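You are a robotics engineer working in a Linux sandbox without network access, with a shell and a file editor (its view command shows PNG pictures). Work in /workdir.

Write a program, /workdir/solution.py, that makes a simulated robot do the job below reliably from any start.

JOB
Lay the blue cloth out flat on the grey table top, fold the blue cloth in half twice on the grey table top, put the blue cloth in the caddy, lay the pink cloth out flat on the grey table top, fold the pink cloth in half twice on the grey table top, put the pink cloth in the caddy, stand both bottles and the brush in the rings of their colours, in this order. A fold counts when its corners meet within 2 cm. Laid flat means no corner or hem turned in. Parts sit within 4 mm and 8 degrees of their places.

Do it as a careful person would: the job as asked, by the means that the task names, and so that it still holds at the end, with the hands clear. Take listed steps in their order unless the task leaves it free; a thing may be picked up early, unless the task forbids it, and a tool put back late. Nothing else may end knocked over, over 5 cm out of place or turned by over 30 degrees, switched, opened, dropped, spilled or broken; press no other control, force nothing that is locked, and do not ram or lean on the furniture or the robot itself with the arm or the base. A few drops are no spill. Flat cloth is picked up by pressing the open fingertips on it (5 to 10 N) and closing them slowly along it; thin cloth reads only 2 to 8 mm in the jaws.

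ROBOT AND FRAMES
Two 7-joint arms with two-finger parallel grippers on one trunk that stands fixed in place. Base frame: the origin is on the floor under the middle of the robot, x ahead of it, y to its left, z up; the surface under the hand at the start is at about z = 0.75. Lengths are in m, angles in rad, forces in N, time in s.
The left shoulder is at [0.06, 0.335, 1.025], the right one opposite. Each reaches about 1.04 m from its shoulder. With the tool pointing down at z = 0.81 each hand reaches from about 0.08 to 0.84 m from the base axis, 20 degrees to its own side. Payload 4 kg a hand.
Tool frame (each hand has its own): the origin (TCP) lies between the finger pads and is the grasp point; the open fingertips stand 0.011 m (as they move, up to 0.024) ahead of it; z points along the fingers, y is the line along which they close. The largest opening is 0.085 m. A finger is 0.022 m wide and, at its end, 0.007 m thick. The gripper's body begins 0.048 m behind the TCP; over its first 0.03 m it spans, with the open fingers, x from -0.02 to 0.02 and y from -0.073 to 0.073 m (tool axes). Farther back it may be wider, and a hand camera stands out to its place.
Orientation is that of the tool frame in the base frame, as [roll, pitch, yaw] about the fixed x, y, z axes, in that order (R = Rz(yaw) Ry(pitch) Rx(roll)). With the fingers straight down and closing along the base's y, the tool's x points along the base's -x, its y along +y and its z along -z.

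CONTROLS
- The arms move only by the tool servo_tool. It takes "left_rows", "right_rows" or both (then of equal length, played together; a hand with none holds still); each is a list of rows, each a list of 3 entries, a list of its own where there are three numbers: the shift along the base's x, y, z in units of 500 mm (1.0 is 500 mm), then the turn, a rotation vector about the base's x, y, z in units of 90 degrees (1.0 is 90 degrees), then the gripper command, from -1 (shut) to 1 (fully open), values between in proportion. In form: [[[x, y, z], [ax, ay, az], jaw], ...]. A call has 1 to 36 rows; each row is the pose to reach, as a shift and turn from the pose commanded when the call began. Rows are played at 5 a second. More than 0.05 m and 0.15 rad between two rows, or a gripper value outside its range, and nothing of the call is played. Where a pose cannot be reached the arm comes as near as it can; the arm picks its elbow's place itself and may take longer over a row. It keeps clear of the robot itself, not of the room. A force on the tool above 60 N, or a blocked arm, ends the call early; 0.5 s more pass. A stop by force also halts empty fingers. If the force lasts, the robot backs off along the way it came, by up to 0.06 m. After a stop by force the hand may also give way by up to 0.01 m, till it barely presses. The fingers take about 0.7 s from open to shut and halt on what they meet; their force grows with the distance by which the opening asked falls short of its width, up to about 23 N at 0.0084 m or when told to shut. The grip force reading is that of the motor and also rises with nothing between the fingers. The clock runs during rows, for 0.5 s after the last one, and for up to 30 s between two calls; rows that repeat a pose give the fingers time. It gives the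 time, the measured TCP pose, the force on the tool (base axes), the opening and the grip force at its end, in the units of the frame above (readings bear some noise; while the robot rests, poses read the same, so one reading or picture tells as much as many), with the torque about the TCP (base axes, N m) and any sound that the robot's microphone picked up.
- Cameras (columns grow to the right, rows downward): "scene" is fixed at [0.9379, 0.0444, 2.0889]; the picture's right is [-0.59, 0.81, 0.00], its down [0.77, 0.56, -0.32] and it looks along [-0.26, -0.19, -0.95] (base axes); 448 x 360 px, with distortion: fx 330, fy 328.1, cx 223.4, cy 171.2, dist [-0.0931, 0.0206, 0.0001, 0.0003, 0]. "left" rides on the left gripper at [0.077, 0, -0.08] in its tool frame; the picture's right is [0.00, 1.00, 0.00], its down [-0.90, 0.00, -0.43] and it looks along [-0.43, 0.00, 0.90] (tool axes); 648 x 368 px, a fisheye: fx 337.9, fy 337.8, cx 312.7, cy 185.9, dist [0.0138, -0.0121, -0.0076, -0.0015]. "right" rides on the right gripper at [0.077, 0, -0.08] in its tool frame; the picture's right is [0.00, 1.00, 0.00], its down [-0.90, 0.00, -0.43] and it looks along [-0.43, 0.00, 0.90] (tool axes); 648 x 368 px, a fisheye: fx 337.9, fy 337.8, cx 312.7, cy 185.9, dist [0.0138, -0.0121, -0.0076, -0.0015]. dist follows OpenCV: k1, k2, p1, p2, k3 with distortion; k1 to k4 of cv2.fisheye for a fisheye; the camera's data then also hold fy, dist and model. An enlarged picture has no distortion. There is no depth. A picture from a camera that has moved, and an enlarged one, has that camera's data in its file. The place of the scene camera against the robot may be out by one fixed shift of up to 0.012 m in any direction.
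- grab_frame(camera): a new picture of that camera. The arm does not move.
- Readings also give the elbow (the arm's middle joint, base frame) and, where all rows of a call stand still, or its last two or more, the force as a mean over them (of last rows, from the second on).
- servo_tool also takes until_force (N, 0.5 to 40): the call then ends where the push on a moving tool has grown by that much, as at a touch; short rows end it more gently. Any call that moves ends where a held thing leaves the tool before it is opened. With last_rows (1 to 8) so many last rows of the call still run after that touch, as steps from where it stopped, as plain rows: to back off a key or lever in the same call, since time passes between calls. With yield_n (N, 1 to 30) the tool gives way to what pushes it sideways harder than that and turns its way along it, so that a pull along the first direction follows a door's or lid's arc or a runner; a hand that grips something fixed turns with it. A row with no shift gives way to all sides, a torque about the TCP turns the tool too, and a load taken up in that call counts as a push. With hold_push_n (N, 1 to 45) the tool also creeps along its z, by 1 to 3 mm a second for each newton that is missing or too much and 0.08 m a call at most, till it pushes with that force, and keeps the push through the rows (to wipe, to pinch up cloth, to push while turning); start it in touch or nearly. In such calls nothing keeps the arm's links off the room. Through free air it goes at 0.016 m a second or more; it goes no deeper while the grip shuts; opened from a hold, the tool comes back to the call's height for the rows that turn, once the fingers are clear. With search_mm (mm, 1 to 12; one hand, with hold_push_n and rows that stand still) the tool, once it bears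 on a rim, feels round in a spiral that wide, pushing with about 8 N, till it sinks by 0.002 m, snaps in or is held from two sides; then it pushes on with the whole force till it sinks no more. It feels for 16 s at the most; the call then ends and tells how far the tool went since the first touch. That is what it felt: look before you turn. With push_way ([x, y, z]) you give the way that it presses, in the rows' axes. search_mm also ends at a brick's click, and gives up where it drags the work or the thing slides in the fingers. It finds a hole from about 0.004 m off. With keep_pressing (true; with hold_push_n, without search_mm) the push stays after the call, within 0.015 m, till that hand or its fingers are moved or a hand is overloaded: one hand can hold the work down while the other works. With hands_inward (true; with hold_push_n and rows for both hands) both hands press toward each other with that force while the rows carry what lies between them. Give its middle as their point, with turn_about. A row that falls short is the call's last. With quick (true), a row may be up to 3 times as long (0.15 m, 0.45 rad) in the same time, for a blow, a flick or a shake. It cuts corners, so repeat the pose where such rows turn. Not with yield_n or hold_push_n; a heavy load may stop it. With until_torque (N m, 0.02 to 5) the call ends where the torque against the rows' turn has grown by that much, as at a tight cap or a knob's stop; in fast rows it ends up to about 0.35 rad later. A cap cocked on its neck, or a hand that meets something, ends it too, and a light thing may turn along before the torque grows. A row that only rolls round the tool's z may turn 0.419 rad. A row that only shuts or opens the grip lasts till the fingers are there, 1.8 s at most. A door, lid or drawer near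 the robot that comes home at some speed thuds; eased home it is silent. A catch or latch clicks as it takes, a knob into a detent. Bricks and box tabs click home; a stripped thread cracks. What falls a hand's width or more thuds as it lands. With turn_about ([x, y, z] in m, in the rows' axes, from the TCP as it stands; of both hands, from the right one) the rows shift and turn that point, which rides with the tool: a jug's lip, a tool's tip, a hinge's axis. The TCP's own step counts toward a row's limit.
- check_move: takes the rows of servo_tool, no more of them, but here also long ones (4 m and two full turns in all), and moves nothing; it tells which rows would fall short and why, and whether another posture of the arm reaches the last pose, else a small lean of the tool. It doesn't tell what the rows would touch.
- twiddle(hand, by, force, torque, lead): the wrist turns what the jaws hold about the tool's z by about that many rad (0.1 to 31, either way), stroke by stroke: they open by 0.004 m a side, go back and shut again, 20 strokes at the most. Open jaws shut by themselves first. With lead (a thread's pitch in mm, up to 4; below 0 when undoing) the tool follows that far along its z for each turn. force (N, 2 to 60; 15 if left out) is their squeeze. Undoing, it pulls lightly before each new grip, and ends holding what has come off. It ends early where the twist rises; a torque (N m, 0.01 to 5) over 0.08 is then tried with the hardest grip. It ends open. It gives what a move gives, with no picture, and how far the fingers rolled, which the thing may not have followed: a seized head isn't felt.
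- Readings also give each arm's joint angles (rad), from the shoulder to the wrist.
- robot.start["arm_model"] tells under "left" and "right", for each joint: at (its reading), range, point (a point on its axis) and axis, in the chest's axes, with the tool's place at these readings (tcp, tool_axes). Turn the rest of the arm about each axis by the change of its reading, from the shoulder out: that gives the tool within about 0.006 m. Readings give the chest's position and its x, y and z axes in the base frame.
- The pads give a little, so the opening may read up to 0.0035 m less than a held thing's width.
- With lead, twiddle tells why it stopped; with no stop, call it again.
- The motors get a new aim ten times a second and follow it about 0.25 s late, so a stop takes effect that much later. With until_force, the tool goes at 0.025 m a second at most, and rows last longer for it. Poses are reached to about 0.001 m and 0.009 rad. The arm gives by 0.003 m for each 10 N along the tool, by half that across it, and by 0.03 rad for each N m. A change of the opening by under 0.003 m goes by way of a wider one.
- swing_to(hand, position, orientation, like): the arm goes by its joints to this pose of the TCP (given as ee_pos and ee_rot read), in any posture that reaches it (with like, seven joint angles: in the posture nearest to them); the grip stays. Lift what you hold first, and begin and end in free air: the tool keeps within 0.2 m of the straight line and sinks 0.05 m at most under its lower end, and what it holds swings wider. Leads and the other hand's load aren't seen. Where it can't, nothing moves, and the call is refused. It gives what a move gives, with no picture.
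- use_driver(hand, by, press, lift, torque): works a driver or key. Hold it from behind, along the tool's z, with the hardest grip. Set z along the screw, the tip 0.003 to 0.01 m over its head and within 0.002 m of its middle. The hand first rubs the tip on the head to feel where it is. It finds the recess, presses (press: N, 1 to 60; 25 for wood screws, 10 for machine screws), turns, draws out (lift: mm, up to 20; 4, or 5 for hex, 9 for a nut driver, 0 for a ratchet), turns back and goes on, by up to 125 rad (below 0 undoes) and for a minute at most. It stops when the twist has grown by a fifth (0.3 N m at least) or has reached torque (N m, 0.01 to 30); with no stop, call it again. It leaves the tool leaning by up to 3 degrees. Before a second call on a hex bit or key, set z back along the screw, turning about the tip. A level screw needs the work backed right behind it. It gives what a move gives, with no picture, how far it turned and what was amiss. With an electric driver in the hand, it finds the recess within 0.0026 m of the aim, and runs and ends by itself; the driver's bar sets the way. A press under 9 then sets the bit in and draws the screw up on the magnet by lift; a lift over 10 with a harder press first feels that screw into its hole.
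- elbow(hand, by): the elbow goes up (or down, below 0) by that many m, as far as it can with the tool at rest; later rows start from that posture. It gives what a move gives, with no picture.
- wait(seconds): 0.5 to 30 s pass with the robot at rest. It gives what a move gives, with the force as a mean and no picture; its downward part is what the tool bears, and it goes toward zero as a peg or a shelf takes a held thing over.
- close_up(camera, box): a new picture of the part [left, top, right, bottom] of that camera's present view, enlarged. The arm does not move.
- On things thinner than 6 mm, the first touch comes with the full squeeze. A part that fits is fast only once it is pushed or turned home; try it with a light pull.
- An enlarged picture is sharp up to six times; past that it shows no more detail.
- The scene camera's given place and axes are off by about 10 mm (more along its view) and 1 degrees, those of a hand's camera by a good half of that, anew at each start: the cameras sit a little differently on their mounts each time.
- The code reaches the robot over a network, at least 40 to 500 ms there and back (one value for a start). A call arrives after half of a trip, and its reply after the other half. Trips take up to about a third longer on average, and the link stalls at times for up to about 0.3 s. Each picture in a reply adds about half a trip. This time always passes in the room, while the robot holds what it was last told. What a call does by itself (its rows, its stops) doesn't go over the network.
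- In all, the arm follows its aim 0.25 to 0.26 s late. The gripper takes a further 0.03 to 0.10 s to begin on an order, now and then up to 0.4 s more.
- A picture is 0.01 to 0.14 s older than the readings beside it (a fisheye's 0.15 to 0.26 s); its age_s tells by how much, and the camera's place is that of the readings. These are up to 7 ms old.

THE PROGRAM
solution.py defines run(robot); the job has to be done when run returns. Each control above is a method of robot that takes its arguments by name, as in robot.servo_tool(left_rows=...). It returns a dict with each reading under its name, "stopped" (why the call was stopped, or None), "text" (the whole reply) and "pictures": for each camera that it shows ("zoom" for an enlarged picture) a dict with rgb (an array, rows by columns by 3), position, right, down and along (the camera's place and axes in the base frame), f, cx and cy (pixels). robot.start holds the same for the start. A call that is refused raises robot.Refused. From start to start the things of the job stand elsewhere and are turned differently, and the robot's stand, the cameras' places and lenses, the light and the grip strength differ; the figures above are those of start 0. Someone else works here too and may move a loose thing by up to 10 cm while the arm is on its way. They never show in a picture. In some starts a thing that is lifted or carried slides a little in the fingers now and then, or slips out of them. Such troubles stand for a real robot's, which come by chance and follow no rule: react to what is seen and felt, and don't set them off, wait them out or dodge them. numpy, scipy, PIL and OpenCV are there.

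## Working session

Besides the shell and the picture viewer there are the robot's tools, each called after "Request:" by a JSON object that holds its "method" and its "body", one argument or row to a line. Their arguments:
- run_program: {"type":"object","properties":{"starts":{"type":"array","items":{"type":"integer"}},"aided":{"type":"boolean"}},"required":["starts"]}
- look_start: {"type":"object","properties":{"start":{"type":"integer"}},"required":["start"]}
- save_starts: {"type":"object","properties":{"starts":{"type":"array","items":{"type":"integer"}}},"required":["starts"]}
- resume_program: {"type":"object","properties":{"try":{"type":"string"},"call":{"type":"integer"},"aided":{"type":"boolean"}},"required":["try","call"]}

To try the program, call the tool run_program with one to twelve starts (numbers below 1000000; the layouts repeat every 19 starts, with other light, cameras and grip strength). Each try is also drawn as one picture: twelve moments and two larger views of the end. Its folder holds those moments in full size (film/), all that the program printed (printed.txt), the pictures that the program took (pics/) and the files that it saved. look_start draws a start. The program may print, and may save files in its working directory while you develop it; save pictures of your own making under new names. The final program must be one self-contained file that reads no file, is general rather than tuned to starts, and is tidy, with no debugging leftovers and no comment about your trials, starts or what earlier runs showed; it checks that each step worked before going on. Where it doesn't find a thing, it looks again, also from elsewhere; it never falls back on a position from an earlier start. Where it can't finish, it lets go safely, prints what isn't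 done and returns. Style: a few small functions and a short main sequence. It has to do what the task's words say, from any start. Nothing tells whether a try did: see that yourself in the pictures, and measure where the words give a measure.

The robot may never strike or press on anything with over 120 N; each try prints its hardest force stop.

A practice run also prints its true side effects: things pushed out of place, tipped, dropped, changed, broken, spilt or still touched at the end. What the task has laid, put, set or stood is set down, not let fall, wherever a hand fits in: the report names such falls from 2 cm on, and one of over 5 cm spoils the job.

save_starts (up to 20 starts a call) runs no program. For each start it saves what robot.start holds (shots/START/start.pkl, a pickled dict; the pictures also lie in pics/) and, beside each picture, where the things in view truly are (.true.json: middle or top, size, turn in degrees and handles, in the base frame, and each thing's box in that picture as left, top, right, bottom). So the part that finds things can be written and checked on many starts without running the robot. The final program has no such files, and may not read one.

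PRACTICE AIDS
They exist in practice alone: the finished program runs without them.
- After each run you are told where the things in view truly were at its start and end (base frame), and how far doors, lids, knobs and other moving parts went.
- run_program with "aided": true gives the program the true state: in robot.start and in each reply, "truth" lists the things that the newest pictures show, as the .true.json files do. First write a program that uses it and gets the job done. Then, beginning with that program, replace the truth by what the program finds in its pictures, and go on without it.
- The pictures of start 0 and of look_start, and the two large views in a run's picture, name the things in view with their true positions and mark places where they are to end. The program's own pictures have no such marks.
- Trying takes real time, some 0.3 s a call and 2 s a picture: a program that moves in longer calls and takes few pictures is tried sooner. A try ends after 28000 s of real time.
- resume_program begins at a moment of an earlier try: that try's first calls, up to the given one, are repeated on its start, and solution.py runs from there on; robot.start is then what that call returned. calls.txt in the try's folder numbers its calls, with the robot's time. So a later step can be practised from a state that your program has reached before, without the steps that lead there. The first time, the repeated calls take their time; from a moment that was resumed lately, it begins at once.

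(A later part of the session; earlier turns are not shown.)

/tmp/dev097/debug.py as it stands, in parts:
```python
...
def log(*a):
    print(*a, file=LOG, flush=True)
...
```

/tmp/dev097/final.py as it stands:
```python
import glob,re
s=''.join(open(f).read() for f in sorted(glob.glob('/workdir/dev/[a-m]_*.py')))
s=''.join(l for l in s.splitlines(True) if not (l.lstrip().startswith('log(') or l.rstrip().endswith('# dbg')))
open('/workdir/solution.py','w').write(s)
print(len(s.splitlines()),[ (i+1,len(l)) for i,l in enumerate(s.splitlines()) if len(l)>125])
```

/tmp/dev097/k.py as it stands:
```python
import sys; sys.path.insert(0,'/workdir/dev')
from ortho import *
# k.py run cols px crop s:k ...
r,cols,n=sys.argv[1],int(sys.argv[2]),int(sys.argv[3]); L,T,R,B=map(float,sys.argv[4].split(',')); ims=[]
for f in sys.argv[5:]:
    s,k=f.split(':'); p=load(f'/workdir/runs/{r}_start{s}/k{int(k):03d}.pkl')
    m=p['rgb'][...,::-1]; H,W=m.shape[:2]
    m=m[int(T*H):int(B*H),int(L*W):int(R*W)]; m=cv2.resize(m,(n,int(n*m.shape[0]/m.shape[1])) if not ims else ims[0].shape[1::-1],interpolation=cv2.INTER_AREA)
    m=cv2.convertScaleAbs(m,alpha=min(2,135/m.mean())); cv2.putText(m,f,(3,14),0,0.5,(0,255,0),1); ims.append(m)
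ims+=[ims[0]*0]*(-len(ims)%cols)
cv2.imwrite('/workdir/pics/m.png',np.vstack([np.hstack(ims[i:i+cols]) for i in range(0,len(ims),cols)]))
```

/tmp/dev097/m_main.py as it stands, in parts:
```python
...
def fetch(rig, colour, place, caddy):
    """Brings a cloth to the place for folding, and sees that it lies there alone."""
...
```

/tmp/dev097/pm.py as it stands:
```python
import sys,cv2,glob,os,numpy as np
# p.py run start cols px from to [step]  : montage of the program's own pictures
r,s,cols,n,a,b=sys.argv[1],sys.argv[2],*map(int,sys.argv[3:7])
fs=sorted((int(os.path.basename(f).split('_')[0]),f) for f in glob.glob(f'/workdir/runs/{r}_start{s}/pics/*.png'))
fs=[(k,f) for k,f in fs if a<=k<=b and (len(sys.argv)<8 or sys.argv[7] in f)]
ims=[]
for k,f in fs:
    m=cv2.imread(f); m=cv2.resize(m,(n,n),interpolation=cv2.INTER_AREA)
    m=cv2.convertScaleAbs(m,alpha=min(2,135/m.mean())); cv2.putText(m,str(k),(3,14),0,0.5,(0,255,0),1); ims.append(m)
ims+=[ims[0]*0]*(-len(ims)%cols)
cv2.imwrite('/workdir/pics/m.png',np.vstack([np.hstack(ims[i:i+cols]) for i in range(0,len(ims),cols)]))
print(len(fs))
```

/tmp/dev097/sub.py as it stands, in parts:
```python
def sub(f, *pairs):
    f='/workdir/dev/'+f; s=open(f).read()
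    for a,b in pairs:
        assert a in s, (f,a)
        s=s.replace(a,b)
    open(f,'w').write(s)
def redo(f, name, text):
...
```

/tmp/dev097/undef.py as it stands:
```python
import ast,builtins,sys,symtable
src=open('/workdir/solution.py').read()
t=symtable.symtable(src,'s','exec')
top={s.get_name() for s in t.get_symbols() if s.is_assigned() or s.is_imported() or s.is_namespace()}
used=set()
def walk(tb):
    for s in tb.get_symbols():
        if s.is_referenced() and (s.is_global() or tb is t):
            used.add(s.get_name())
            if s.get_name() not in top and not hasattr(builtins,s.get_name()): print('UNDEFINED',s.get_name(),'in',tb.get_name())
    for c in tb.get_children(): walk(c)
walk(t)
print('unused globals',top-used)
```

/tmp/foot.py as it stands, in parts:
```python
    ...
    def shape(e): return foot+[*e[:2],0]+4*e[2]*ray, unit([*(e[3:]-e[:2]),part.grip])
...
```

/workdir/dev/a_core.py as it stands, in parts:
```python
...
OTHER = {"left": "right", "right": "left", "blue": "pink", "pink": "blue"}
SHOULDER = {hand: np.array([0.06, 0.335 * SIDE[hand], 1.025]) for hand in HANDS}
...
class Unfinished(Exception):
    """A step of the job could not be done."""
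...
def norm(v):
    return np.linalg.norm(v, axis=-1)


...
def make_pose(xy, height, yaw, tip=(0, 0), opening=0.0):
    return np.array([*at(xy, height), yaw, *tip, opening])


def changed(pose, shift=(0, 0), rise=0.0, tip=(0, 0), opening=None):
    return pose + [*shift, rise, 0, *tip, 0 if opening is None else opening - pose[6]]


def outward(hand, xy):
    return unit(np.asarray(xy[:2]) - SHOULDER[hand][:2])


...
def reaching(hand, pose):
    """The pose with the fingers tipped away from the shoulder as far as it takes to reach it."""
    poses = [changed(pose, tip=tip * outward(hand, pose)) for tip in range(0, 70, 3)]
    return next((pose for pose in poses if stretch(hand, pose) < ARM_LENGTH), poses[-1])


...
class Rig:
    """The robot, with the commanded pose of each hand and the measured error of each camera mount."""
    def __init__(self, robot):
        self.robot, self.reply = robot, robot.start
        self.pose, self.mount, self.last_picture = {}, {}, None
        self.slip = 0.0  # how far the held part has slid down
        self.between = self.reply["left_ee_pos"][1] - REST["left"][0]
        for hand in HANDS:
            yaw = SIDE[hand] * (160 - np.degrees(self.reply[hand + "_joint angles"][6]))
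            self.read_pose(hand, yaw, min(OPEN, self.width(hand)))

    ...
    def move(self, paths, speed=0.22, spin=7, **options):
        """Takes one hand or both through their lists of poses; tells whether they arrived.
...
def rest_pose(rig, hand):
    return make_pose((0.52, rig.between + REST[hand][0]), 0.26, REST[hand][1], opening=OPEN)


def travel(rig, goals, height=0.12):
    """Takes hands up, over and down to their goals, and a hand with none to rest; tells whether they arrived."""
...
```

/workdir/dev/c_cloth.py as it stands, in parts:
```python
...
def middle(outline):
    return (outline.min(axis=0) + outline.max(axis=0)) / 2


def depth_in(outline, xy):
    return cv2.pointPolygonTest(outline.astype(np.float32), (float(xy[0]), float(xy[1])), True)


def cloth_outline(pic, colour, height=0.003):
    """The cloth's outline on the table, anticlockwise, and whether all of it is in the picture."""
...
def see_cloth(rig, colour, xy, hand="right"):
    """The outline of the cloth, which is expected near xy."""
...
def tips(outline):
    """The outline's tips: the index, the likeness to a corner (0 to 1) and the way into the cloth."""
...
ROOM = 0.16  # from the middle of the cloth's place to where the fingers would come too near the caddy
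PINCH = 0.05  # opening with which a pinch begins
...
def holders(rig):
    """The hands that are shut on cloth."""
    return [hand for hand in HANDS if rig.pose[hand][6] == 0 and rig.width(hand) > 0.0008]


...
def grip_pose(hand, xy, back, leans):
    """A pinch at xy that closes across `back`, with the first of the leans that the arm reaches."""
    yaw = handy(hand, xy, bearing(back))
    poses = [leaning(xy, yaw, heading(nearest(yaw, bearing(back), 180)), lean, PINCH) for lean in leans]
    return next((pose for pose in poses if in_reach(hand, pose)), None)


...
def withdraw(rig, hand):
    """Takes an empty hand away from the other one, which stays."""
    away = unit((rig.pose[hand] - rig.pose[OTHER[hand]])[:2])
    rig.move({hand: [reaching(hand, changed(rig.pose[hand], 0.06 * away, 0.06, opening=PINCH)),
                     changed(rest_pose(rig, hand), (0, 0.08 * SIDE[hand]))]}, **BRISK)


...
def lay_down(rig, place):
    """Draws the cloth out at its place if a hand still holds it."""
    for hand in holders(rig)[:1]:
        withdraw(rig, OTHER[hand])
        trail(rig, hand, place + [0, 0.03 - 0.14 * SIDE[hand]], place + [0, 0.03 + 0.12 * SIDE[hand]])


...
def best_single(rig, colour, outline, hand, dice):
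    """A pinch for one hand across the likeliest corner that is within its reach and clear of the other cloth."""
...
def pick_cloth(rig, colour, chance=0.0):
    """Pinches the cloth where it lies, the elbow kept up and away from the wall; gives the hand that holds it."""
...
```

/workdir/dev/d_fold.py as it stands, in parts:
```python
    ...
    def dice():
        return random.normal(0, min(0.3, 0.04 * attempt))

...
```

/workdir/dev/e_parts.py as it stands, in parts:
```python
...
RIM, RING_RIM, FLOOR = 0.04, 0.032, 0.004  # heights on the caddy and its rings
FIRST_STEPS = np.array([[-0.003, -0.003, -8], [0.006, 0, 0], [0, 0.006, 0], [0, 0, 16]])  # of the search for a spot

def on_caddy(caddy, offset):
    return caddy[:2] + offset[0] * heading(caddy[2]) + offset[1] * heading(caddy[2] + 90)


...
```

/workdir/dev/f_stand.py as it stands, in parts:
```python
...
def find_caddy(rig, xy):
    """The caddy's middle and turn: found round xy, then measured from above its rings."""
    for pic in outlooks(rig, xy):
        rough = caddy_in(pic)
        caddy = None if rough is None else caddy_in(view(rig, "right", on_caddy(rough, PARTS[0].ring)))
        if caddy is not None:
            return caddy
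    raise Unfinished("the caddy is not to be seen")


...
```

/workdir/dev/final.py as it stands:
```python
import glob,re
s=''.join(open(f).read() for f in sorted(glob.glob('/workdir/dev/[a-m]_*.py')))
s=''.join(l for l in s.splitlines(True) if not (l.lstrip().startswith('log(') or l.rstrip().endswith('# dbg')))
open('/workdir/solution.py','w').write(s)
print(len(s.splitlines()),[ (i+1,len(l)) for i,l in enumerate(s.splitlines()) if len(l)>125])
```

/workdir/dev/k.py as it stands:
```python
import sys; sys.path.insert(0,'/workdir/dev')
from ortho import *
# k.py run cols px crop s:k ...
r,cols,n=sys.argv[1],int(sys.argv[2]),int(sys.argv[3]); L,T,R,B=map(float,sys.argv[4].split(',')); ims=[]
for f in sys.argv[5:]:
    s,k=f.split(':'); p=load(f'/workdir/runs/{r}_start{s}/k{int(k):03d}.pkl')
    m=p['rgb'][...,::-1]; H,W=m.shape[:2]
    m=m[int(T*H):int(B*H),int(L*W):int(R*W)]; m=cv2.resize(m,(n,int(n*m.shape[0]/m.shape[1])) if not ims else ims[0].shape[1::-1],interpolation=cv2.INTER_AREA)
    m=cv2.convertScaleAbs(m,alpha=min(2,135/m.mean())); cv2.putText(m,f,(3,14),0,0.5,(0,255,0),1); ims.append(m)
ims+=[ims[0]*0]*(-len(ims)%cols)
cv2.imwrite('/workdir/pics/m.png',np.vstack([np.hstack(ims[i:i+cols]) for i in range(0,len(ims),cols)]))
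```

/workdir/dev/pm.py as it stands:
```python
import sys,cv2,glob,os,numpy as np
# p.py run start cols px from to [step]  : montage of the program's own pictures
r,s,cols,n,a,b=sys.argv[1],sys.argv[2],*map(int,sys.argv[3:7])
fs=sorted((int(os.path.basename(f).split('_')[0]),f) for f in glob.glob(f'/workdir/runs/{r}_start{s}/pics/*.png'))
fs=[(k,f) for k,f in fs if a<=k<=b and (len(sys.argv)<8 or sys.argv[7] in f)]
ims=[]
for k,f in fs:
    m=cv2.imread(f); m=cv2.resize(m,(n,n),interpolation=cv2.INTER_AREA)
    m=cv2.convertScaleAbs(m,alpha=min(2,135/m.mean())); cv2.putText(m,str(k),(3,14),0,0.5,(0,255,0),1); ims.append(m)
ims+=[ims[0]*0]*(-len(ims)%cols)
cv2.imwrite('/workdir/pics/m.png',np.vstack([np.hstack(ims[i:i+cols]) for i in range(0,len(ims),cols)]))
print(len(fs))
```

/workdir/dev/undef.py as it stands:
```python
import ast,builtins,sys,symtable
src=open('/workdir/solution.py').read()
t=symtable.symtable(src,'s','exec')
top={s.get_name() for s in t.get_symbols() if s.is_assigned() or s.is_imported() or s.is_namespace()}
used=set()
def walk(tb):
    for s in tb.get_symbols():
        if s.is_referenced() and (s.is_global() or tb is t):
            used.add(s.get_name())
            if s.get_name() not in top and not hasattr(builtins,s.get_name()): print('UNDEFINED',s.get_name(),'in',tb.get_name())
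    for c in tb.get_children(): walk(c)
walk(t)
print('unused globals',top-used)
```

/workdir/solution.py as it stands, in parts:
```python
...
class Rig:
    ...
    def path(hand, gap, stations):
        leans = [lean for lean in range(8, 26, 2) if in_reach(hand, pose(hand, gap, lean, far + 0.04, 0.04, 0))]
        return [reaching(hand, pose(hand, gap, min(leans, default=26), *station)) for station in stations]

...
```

View /workdir/pics/m.png

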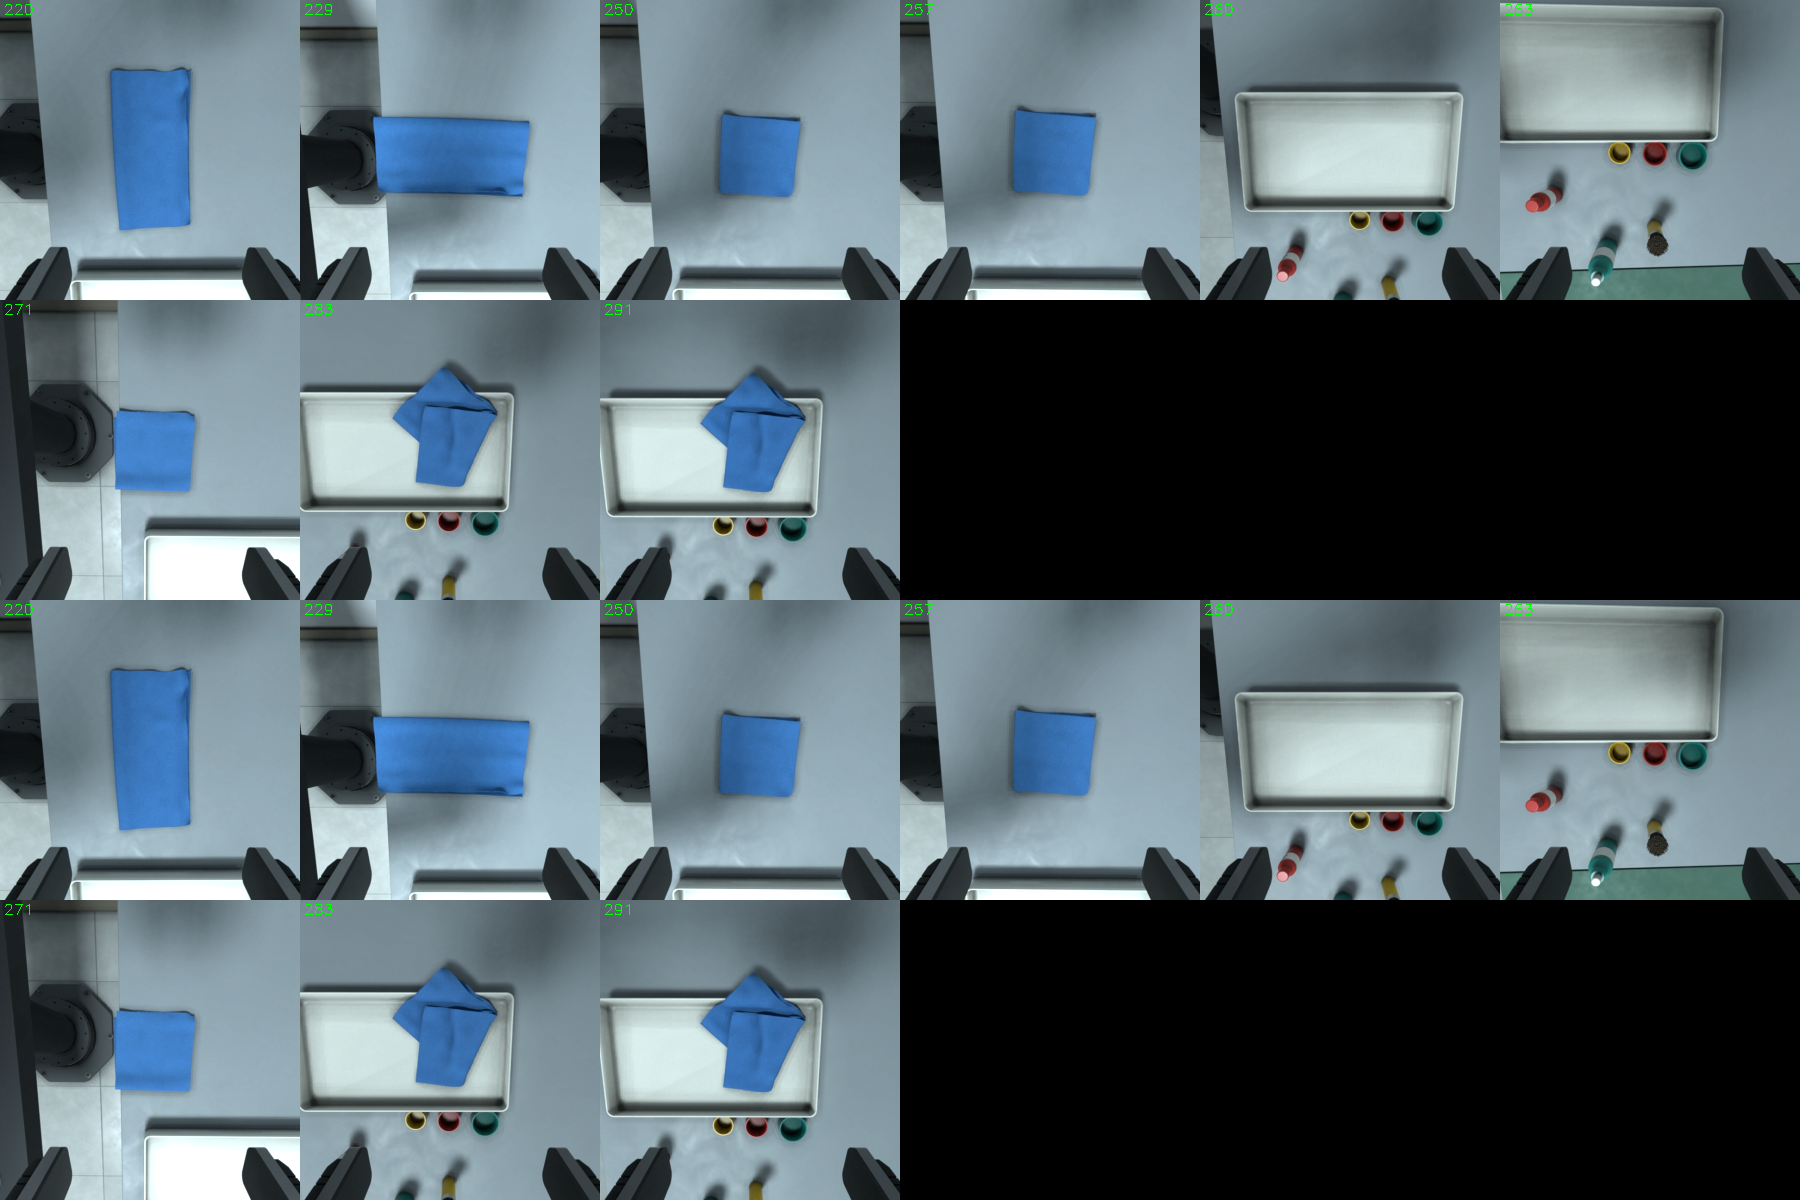

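```bash
cd /workdir; python3 dev/pm.py 102 145 6 300 272 325; grep -n "" runs/102_start145/calls.txt | sed -n 232,262p | cut -d: -f2 | tr '\n' ';'; sed -n '/^def take_edge/,/^def [a-z_]*(.*/p' dev/d_fold.py; grep -n "^def \|^[A-Z_, ]* = " dev/d_fold.py
```

```text
8
232 441.9 s close_up;233 444.9 s servo_tool;234 448.3 s servo_tool;235 449.6 s servo_tool;236 454.8 s servo_tool;237 455.9 s servo_tool;238 463.9 s servo_tool;239 465.8 s servo_tool;240 468.8 s servo_tool;241 471.6 s servo_tool;242 472.8 s wait;243 473.0 s close_up;244 475.2 s servo_tool;245 486.1 s swing_to;246 486.3 s grab_frame;247 486.6 s grab_frame;248 487.6 s elbow;249 489.7 s servo_tool;250 490.9 s wait;251 491.0 s close_up;252 492.7 s elbow;253 496.7 s servo_tool;254 498.2 s servo_tool;255 506.1 s servo_tool;256 507.2 s servo_tool;257 508.9 s servo_tool;258 510.2 s servo_tool;259 513.1 s servo_tool;260 515.9 s servo_tool;261 516.0 s grab_frame;262 518.1 s servo_tool;def take_edge(rig, grips, way, front, flap=FLAP):
    """Sweeps a flap of an edge into the fingers, or a little more where it must; tells whether they hold it."""
    for depth in (flap, flap + 0.004, flap + 0.01):
        paths = {h: sweep(h, changed(grip, depth * way), way, depth, front) for h, grip in grips.items()}
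        if depth == flap and not approach_edge(rig, {h: path[0] for h, path in paths.items()}):
            break
        held = gather(rig, paths, 0.012 * way)
        grips = {h: grip for h, grip in grips.items() if h not in held}
        if not grips:
            return True
    return False


def lay_poses(goals, fall):
5:JUT = 0.009  # how far an edge juts over the table's front when it is taken
6:FLAP = 0.021  # an edge swept in over this width stands up between the fingers without doubling over
7:INSET = 0.016  # from a corner to the middle of the fingers
8:HOVER = 0.02  # height at which the fingers let an edge go
9:SCOOP = {"left": 20, "right": 28}  # greatest tilt with which a hand reaches under an edge
12:def feel_front(rig):
27:def ahead(corners):
32:def spanning(goals, corners):
37:def edge_grips(corners):
45:def sweep(hand, clamp, way, depth, front):
66:def approach_edge(rig, poses):
74:def take_edge(rig, grips, way, front, flap=FLAP):
87:def lay_poses(goals, fall):
92:def carry_edge(rig, paths):
98:def lay(rig, paths, way):
108:EAR = 0.0055  # a corner that is blunter than this is turned in
111:def best_hem(outline, dice):
125:def stroke_corner(rig, box, i, length, height):
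136:def stroke_corners(rig, outline):
147:def twirl(rig, colour, xy, goal, turn):
156:def drag(rig, paths):
164:def ears(outline):
170:def is_flat(outline, ear):
177:def slide(rig, box, side, goal):
195:def bring_to_edge(rig, colour, box, side, goal):
213:def square_up(rig, colour, outline, place, front):
229:def shake_out(rig, colour, outline, place, front, last, dice):
246:def flatten(rig, colour, place, front):
280:ARC = ((0.16, 0.05), (0.5, 0.075), (0.8, 0.052), (0.97, 0.028), (1, 0.016))
283:def side_below(rig, hand, colour, corner, way):
300:def fold(rig, colour, box, front, first):
327:def take_pack(rig, colour, box, front):
341:def stow(rig, caddy, along):
352:def inspect_fold(rig, colour, xy, corners):
363:def finish_fold(rig, colour, xy, first, leeway):
376:def fold_and_stow(rig, colour, place, front, caddy, along, leeway):
```

View /workdir/pics/m.png

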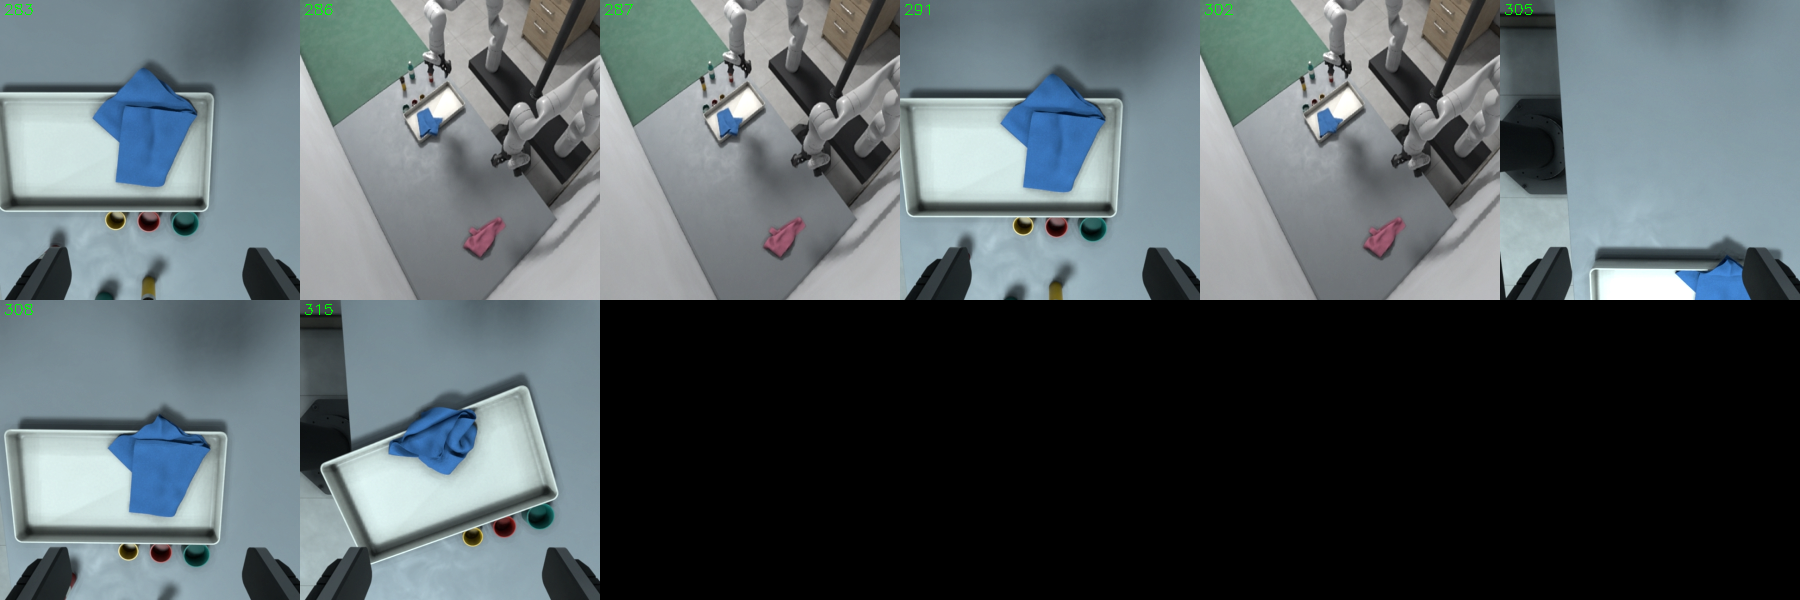

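```bash
cd /workdir; sed -n '/^def shake_out/,/^ARC/p' dev/d_fold.py; grep -n -A3 "^def depth_in\|^def middle" dev/c_cloth.py; grep -n "best_single\|ROOM" dev/[a-m]_*.py | cut -c1-90
```

```text
def shake_out(rig, colour, outline, place, front, last, dice):
    """Spreads the cloth by its likeliest corners, first turning them abreast; gives the places where it let them go."""
    pairs = likely_pairs(outline, last, dice)
    if pairs and not pair_poses(rig, outline, pairs[0]):
        turn = nearest(90 - bearing(pairs[0][0] - pairs[0][1]), 0, 180)
        expected = place + [0.02, 0] + [rotated(tip - middle(outline), turn) for tip in pairs[0]]
        outline = twirl(rig, colour, middle(outline), place + [0.02, 0], turn)
        pairs = sorted(likely_pairs(outline, [], dice), key=lambda pair: norm(pair - expected).sum())
    feasible = filter(None, (pair_poses(rig, outline, pair) for pair in pairs))
    poses = next(feasible, None) or best_single(rig, colour, outline, "left", dice)
    if poses and len(pinch(rig, poses)) == 2:
        spread(rig, place, front)
        if not holders(rig):
            return np.array([rig.pose[h][:2] + [-0.022, 0.015 * SIDE[h]] for h in HANDS])
    return []


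def flatten(rig, colour, place, front):
    """Spreads the cloth by ever better corners, and at last by a hem; gives its box once it lies flat, or None.

    If it opens no farther, it is hung from one hand, to fall anew."""
    def dice():
        return random.normal(0, min(0.3, 0.04 * attempt))

    random = np.random.default_rng(int(rig.reply["time"]))
    last, areas, hems, squared, near_misses = [], [], 0, False, 0
    for attempt in range(22):
        outline = see_cloth(rig, colour, place)
        if stroke_corners(rig, outline):
            outline = see_cloth(rig, colour, place)
        if squared and is_flat(outline, EAR + 0.0007 * near_misses):
            return fit_box(outline)
        turn, near_misses = best_hem(outline, dice) if hems < 4 else None, near_misses + squared
        areas.append(area(outline) / CLOTH ** 2)
        if turn is not None:
            if abs(turn) > 25:
                outline = twirl(rig, colour, middle(outline), place + [0.02, 0], turn)
            last, areas, hems, squared = [], [], hems + 1, square_up(rig, colour, outline, place, front)
        elif len(areas) < 4 or np.ptp(areas[-4:]) > 0.06:
            last, hems, squared = shake_out(rig, colour, outline, place, front, last, dice), 0, False
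        else:
            log("NOTE stuck")
            last, areas = [], []
            pick_cloth(rig, colour, 0.2)
        lay_down(rig, place)
    return None


# ---------------------------------------------------------------- folding and stowing

# The share of the way, and the rise, of a folding hand.
ARC = ((0.16, 0.05), (0.5, 0.075), (0.8, 0.052), (0.97, 0.028), (1, 0.016))
14:def middle(outline):
15-    return (outline.min(axis=0) + outline.max(axis=0)) / 2
16-
17-
18:def depth_in(outline, xy):
19-    return cv2.pointPolygonTest(outline.astype(np.float32), (float(xy[0]), float(xy[1])), True)
20-
21-
dev/c_cloth.py:125:ROOM = 0.16  # from the middle of the cloth's place to where the finger
dev/c_cloth.py:167:    feasible = way[1] > 0.55 and spots[1][1] > rig.between - ROOM and a
dev/c_cloth.py:261:def best_single(rig, colour, outline, hand, dice):
dev/c_cloth.py:264:        return xy[1] > rig.between - ROOM and (other is None or depth_i
dev/c_cloth.py:293:    hand = "left" if xy[1] > rig.between - ROOM else "right"
dev/c_cloth.py:298:        poses = best_single(rig, colour, outline, hand, lambda: random.
dev/d_fold.py:130:    if end[1] > rig.between - ROOM - 0.012 and approach(rig, {hand: star
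dev/d_fold.py:238:    poses = next(feasible, None) or best_single(rig, colour, outline, "l
```

```bash
cd /workdir/dev; python3 - <<'E'
from sub import *
redo('c_cloth.py','best_single','''def best_single(rig, colour, outline, hand, dice):
    """A pinch for one hand across the likeliest free corner, or else farther in, but never near the caddy's wall."""
    def free(xy):
        return xy[1] > rig.between - ROOM and (other is None or depth_in(other, xy) < -PINCH)

    centre, (other, _) = middle(outline), cloth_outline(rig.last_picture, OTHER[colour])
    ranked = sorted(tips(outline), key=lambda tip: -tip[1] - 3 * norm(outline[tip[0]] - centre) - dice())
    corners = [(outline[i] + 0.03 * into, into) for i, _, into in ranked if free(outline[i])]
    inner = sorted([centre, *(centre + outline[::15]) / 2], key=lambda xy: dice() - 30 * depth_in(outline, xy))
    for xy, way in corners + [(xy, outward(hand, xy)) for xy in inner]:
        pose = grip_pose(hand, xy, -way if way @ outward(hand, xy) > 0 else way, range(0, 25, 4))
        if pose is not None and abs(depth_in(rig.caddy_wall, xy)) > 0.045:
            return {hand: pose}
    return None
''')
sub('a_core.py',('self.pose, self.mount, self.last_picture = {}, {}, None','self.pose, self.mount, self.last_picture, self.caddy_wall = {}, {}, None, None'))
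sub('e_parts.py',('FIRST_STEPS =','WALL = ((-0.175, -0.093), (0.175, -0.093), (0.175, 0.093), (-0.175, 0.093))  # the corners of the caddy\nFIRST_STEPS ='))
sub('f_stand.py',('''        if caddy is not None:
            return caddy''','''        if caddy is not None:
            rig.caddy_wall = np.array([on_caddy(caddy, corner) for corner in WALL])
            return caddy'''))
sub('d_fold.py',('def flatten(rig','''def cloth_at(rig, colour, place):
    """The outline of the cloth near its place, to which it is brought back if it lies on the caddy."""
    for _ in range(5):
        outline = see_cloth(rig, colour, place)
        if middle(outline)[1] > rig.between - ROOM:
            return outline
        pick_cloth(rig, colour, 0.2)
        lay_down(rig, place)
    raise Unfinished(f"the {colour} cloth could not be brought to its place")


def flatten(rig'''),('''    for attempt in range(22):
        outline = see_cloth(rig, colour, place)''','''    for attempt in range(22):
        outline = cloth_at(rig, colour, place)'''))
E
grep -n "WALL" [a-m]_*.py | cut -c1-80; cd ..; sed '/^def run/,$d' dev/m_main.py > dev/x_fetch.py; cat >> dev/x_fetch.py <<'E'
def run(robot):
    global COLOUR; COLOUR = "blue"
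    rig = Rig(robot)
    caddy = find_caddy(rig, SHOULDER["right"][:2] + [0.55, 0])
    rig.between = max(-0.03, caddy[1] + 0.29)
    place = np.array([max(0.5, caddy[0] - 0.057), rig.between])
    fetch(rig, "blue", place, caddy)
    cloth_at(rig, "blue", place)
    for along, side in ((0.08, 0.0), (-0.06, 0.07), (0.1, -0.04)):
        pick_cloth(rig, "blue"); hand = holders(rig)[0]; withdraw(rig, OTHER[hand])
        rig.move({"right": [changed(rest_pose(rig, "right"), (-0.05, -0.3))]})
        xy = on_caddy(caddy, (along, side))
        rig.move({hand: [reaching(hand, p) for p in (changed(rig.pose[hand], rise=0.15), make_pose(xy + [0, 0.1], 0.15, 230), make_pose(xy, 0.07, 230))]})
        rig.move({hand: [changed(rig.pose[hand], opening=0.05)] * 4})
        log("NOTE draped")
        cloth_at(rig, "blue", place)
    travel(rig, {})
E
sh dev/mk.sh dev/x_fetch.py
```

```text
e_parts.py:15:WALL = ((-0.175, -0.093), (0.175, -0.093), (0.175, 0.093), (-0.175
f_stand.py:16:            rig.caddy_wall = np.array([on_caddy(caddy, corner) for
```

Request:
{"method": "resume_program", "body": {
  "try": "102_start145",
  "call": 242,
  "aided": true
}}

```text
start 145: the program ran to its end; ended at 716 s after 117 calls; force stops 0; side effects: none; picture: runs/103_start145/film.png
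truly, at the start (base frame, m): blue cloth middle [0.494, 0.225, 0.766], its own corners [[0.466, 0.212, 0.751], [0.455, 0.112, 0.751], [0.448, 0.202, 0.794], [0.558, 0.312, 0.751]], 32% lying open; grey table top top [0.75, -0.05, 0.75], turned 90.0 degrees; caddy top [0.572, -0.315, 0.754], turned -90.0 degrees; pink cloth middle [0.708, 0.279, 0.768], its own corners [[0.647, 0.353, 0.751], [0.68, 0.269, 0.751], [0.81, 0.208, 0.751], [0.798, 0.308, 0.764]], 24% lying open; spray bottle middle [0.559, -0.604, 0.81], turned 22.0 degrees; polish bottle middle [0.469, -0.5, 0.795], turned -107.0 degrees; dusting brush middle [0.648, -0.564, 0.798], turned -93.0 degrees; panel caddy middle [0.572, -0.338, 0.77], turned -90.0 degrees
truly, at the end (base frame, m): blue cloth middle [0.517, -0.16, 0.766], its own corners [[0.503, -0.202, 0.766], [0.462, -0.098, 0.76], [0.546, -0.136, 0.755], [0.587, -0.166, 0.751]], 23% lying open; grey table top top [0.75, -0.05, 0.75], turned 90.0 degrees; caddy top [0.572, -0.315, 0.754], turned -90.0 degrees; pink cloth middle [0.734, 0.356, 0.763], its own corners [[0.775, 0.286, 0.751], [0.777, 0.378, 0.751], [0.763, 0.382, 0.754], [0.6, 0.39, 0.755]], 27% lying open; spray bottle middle [0.559, -0.604, 0.81], turned 22.0 degrees; polish bottle middle [0.469, -0.5, 0.795], turned -107.0 degrees; dusting brush middle [0.648, -0.564, 0.798], turned -93.0 degrees; panel caddy middle [0.572, -0.338, 0.77], turned -90.0 degrees
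```

```bash
cd /workdir; grep "^SEEN\|^NOTE\|^WIDTHS\|gather .* 0.752\|NOTOK\|Error" runs/103_start145/log.txt | cut -c1-110; python3 dev/k.py 103 6 300 0,0,1,1 $(grep "^SEEN" runs/103_start145/log.txt | awk '{print "145:" substr($2,2)+0}')
```

```text
SEEN k004 #14 t=502 blue cover 0.27 [[135, 133, 137, 138], [3, 1, 1, 5], 3] [[0.593, -0.243, 0.755], [0.597, -
WIDTHS [0.0057]
SEEN k006 #28 t=531 blue cover 0.29 [[166, 272, 126, 144], [9, 72, 16, 18], 29] [[0.521, -0.021, 0.751], [0.56
SEEN k008 #34 t=538 blue cover 0.26 [[151, 251, 120, 139], [8, 65, 15, 18], 28] [[0.521, -0.021, 0.751], [0.56
   #38 t=552 w96 gather left 0.476 -0.126 0.752 210 0 0 0.000 miss 3 w 0.0086 F [-0.6, -1.1, 9.8] q 0.7 1.0 -0
WIDTHS [0.008]
NOTE draped
SEEN k010 #49 t=571 blue cover 0.35 [[162, 224, 233, 248], [1, 61, 4, 94], 26] [[0.591, -0.156, 0.751], [0.67,
SEEN k012 #56 t=580 blue cover 0.35 [[176, 234, 227, 238], [2, 70, 1, 90], 26] [[0.591, -0.156, 0.751], [0.67,
   #60 t=593 w141 gather right 0.660 -0.158 0.752 -303 0 0 0.000 miss 2 w 0.0018 F [-0.5, -0.3, 8.5] q 0.8 1.4
WIDTHS [0.0018]
SEEN k014 #71 t=614 blue cover 0.32 [[142, 113, 138, 199], [14, 3, 7, 20], 16] [[0.429, -0.062, 0.753], [0.512
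SEEN k016 #78 t=625 blue cover 0.28 [[135, 101, 135, 189], [13, 1, 6, 20], 19] [[0.429, -0.062, 0.753], [0.512
   #82 t=634 w212 gather left 0.450 -0.078 0.752 205 0 0 0.000 miss 3 w 0.0025 F [-0.9, 0.0, 10.5] q 0.7 0.9 -
WIDTHS [0.0025]
NOTE draped
SEEN k018 #93 t=655 blue cover 0.31 [[138, 141, 189, 180], [30, 1, 43, 10], 20] [[0.499, -0.219, 0.793], [0.45
SEEN k020 #99 t=662 blue cover 0.30 [[132, 142, 189, 175], [26, 1, 43, 10], 20] [[0.499, -0.219, 0.793], [0.45
   #103 t=674 w268 gather right 0.555 -0.091 0.752 -294 0 0 0.000 miss 1 w 0.0018 F [-0.1, 0.2, 7.9] q 1.1 1.4
WIDTHS [0.0018]
   #108 t=690 w286 move right 0.677 -0.353 0.820 230 0 0 0.000 miss 355 w 0.0355 F [0.7, 0.2, -0.4] q -0.7 1.1
   #108 t=690 w286 run right 0.677 -0.353 0.820 230 0 0 0.000 miss 355 w 0.0355 F [0.7, 0.2, -0.4] q -0.7 1.1 
NOTE draped
   #110 t=699 w291 travel right 0.520 -0.070 1.050 -90 -0 15 0.085 miss 157 w 0.0815 F [0.1, 0.3, 0.3] q 1.0 1
   #110 t=699 w291 travel left 0.520 0.207 1.010 250 0 0 0.085 miss 11 w 0.0851 F [-0.5, 0.1, 0.3] q 0.2 0.4 -
   #113 t=702 w293 travel right 0.521 -0.206 1.050 -90 -0 15 0.085 miss 156 w 0.0851 F [-0.1, 0.5, -0.5] q 1.0
SEEN k022 #115 t=703 blue cover 0.24 [[143, 109, 136, 131], [20, 18, 9, 16], 15] [[0.503, -0.202, 0.766], [0.4
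   #116 t=704 w295 travel right 0.520 -0.323 1.010 -150 0 0 0.085 miss 291 w 0.0851 F [1.1, 0.0, -0.2] q 1.0 1
```

View /workdir/pics/m.png

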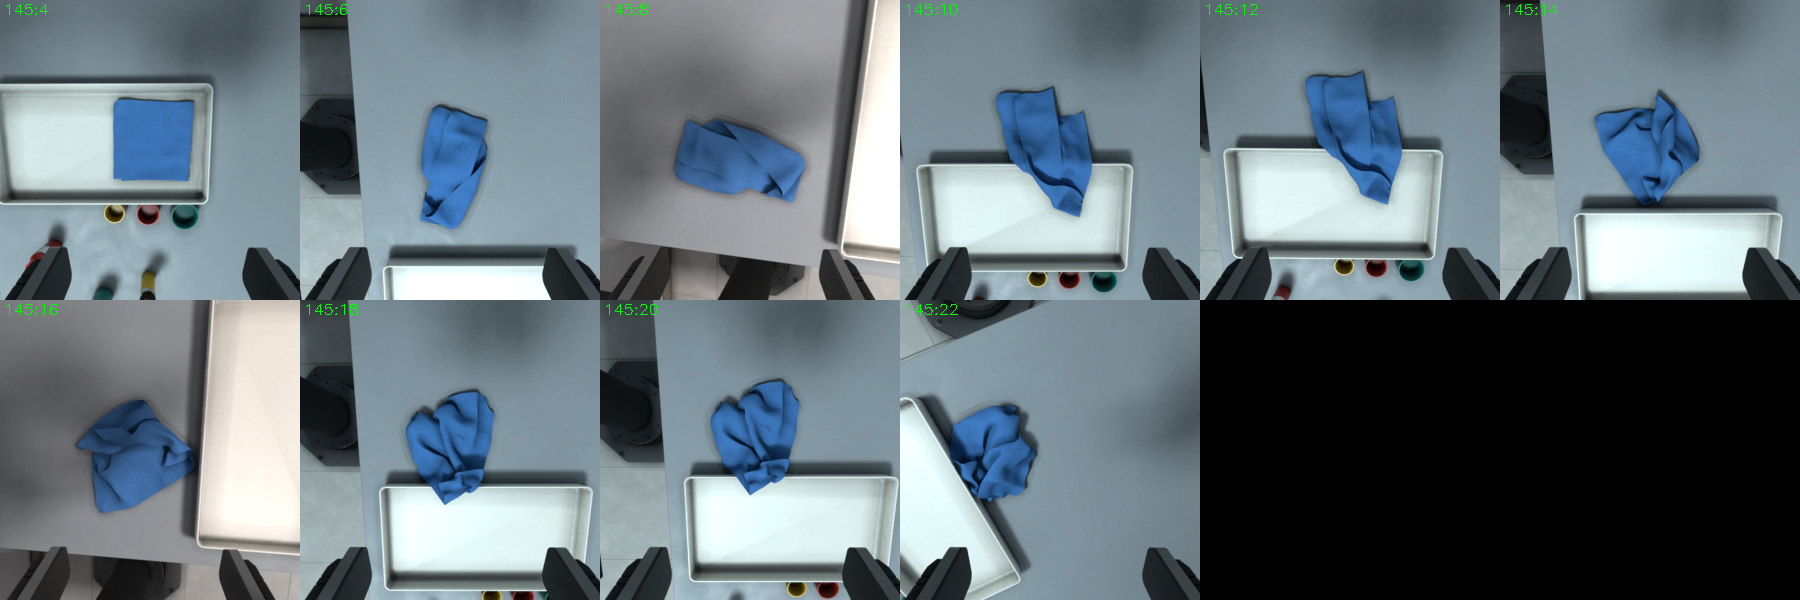

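```bash
cd /workdir; python3 dev/final.py; python3 dev/undef.py; awk 'length>120' solution.py; cat > dev/pm2.py <<'E'
import sys,cv2,glob,os,numpy as np
r,s,cols,n=sys.argv[1],sys.argv[2],int(sys.argv[3]),int(sys.argv[4])
fs=sorted((int(os.path.basename(f).split('_')[0]),f) for f in glob.glob(f'/workdir/runs/{r}_start{s}/pics/*zoom.png'))
ims=[]
for k,f in fs:
    m=cv2.imread(f); H=m.shape[0]; m=cv2.resize(m[int(.15*H):int(.85*H),int(.15*H):int(.85*H)],(n,n),interpolation=cv2.INTER_AREA)
    m=cv2.convertScaleAbs(m,alpha=min(2,135/m.mean())); cv2.putText(m,str(k),(1,9),0,0.33,(0,255,0),1); ims.append(m)
ims+=[ims[0]*0]*(-len(ims)%cols)
cv2.imwrite(f'/workdir/pics/m{s}.png',np.vstack([np.hstack(ims[i:i+cols]) for i in range(0,len(ims),cols)])); print(len(fs))
E
python3 dev/pm2.py 102 142 20 96; python3 dev/pm2.py 102 140 20 96
```

```text
1391 []
unused globals {'run'}
169
160
```

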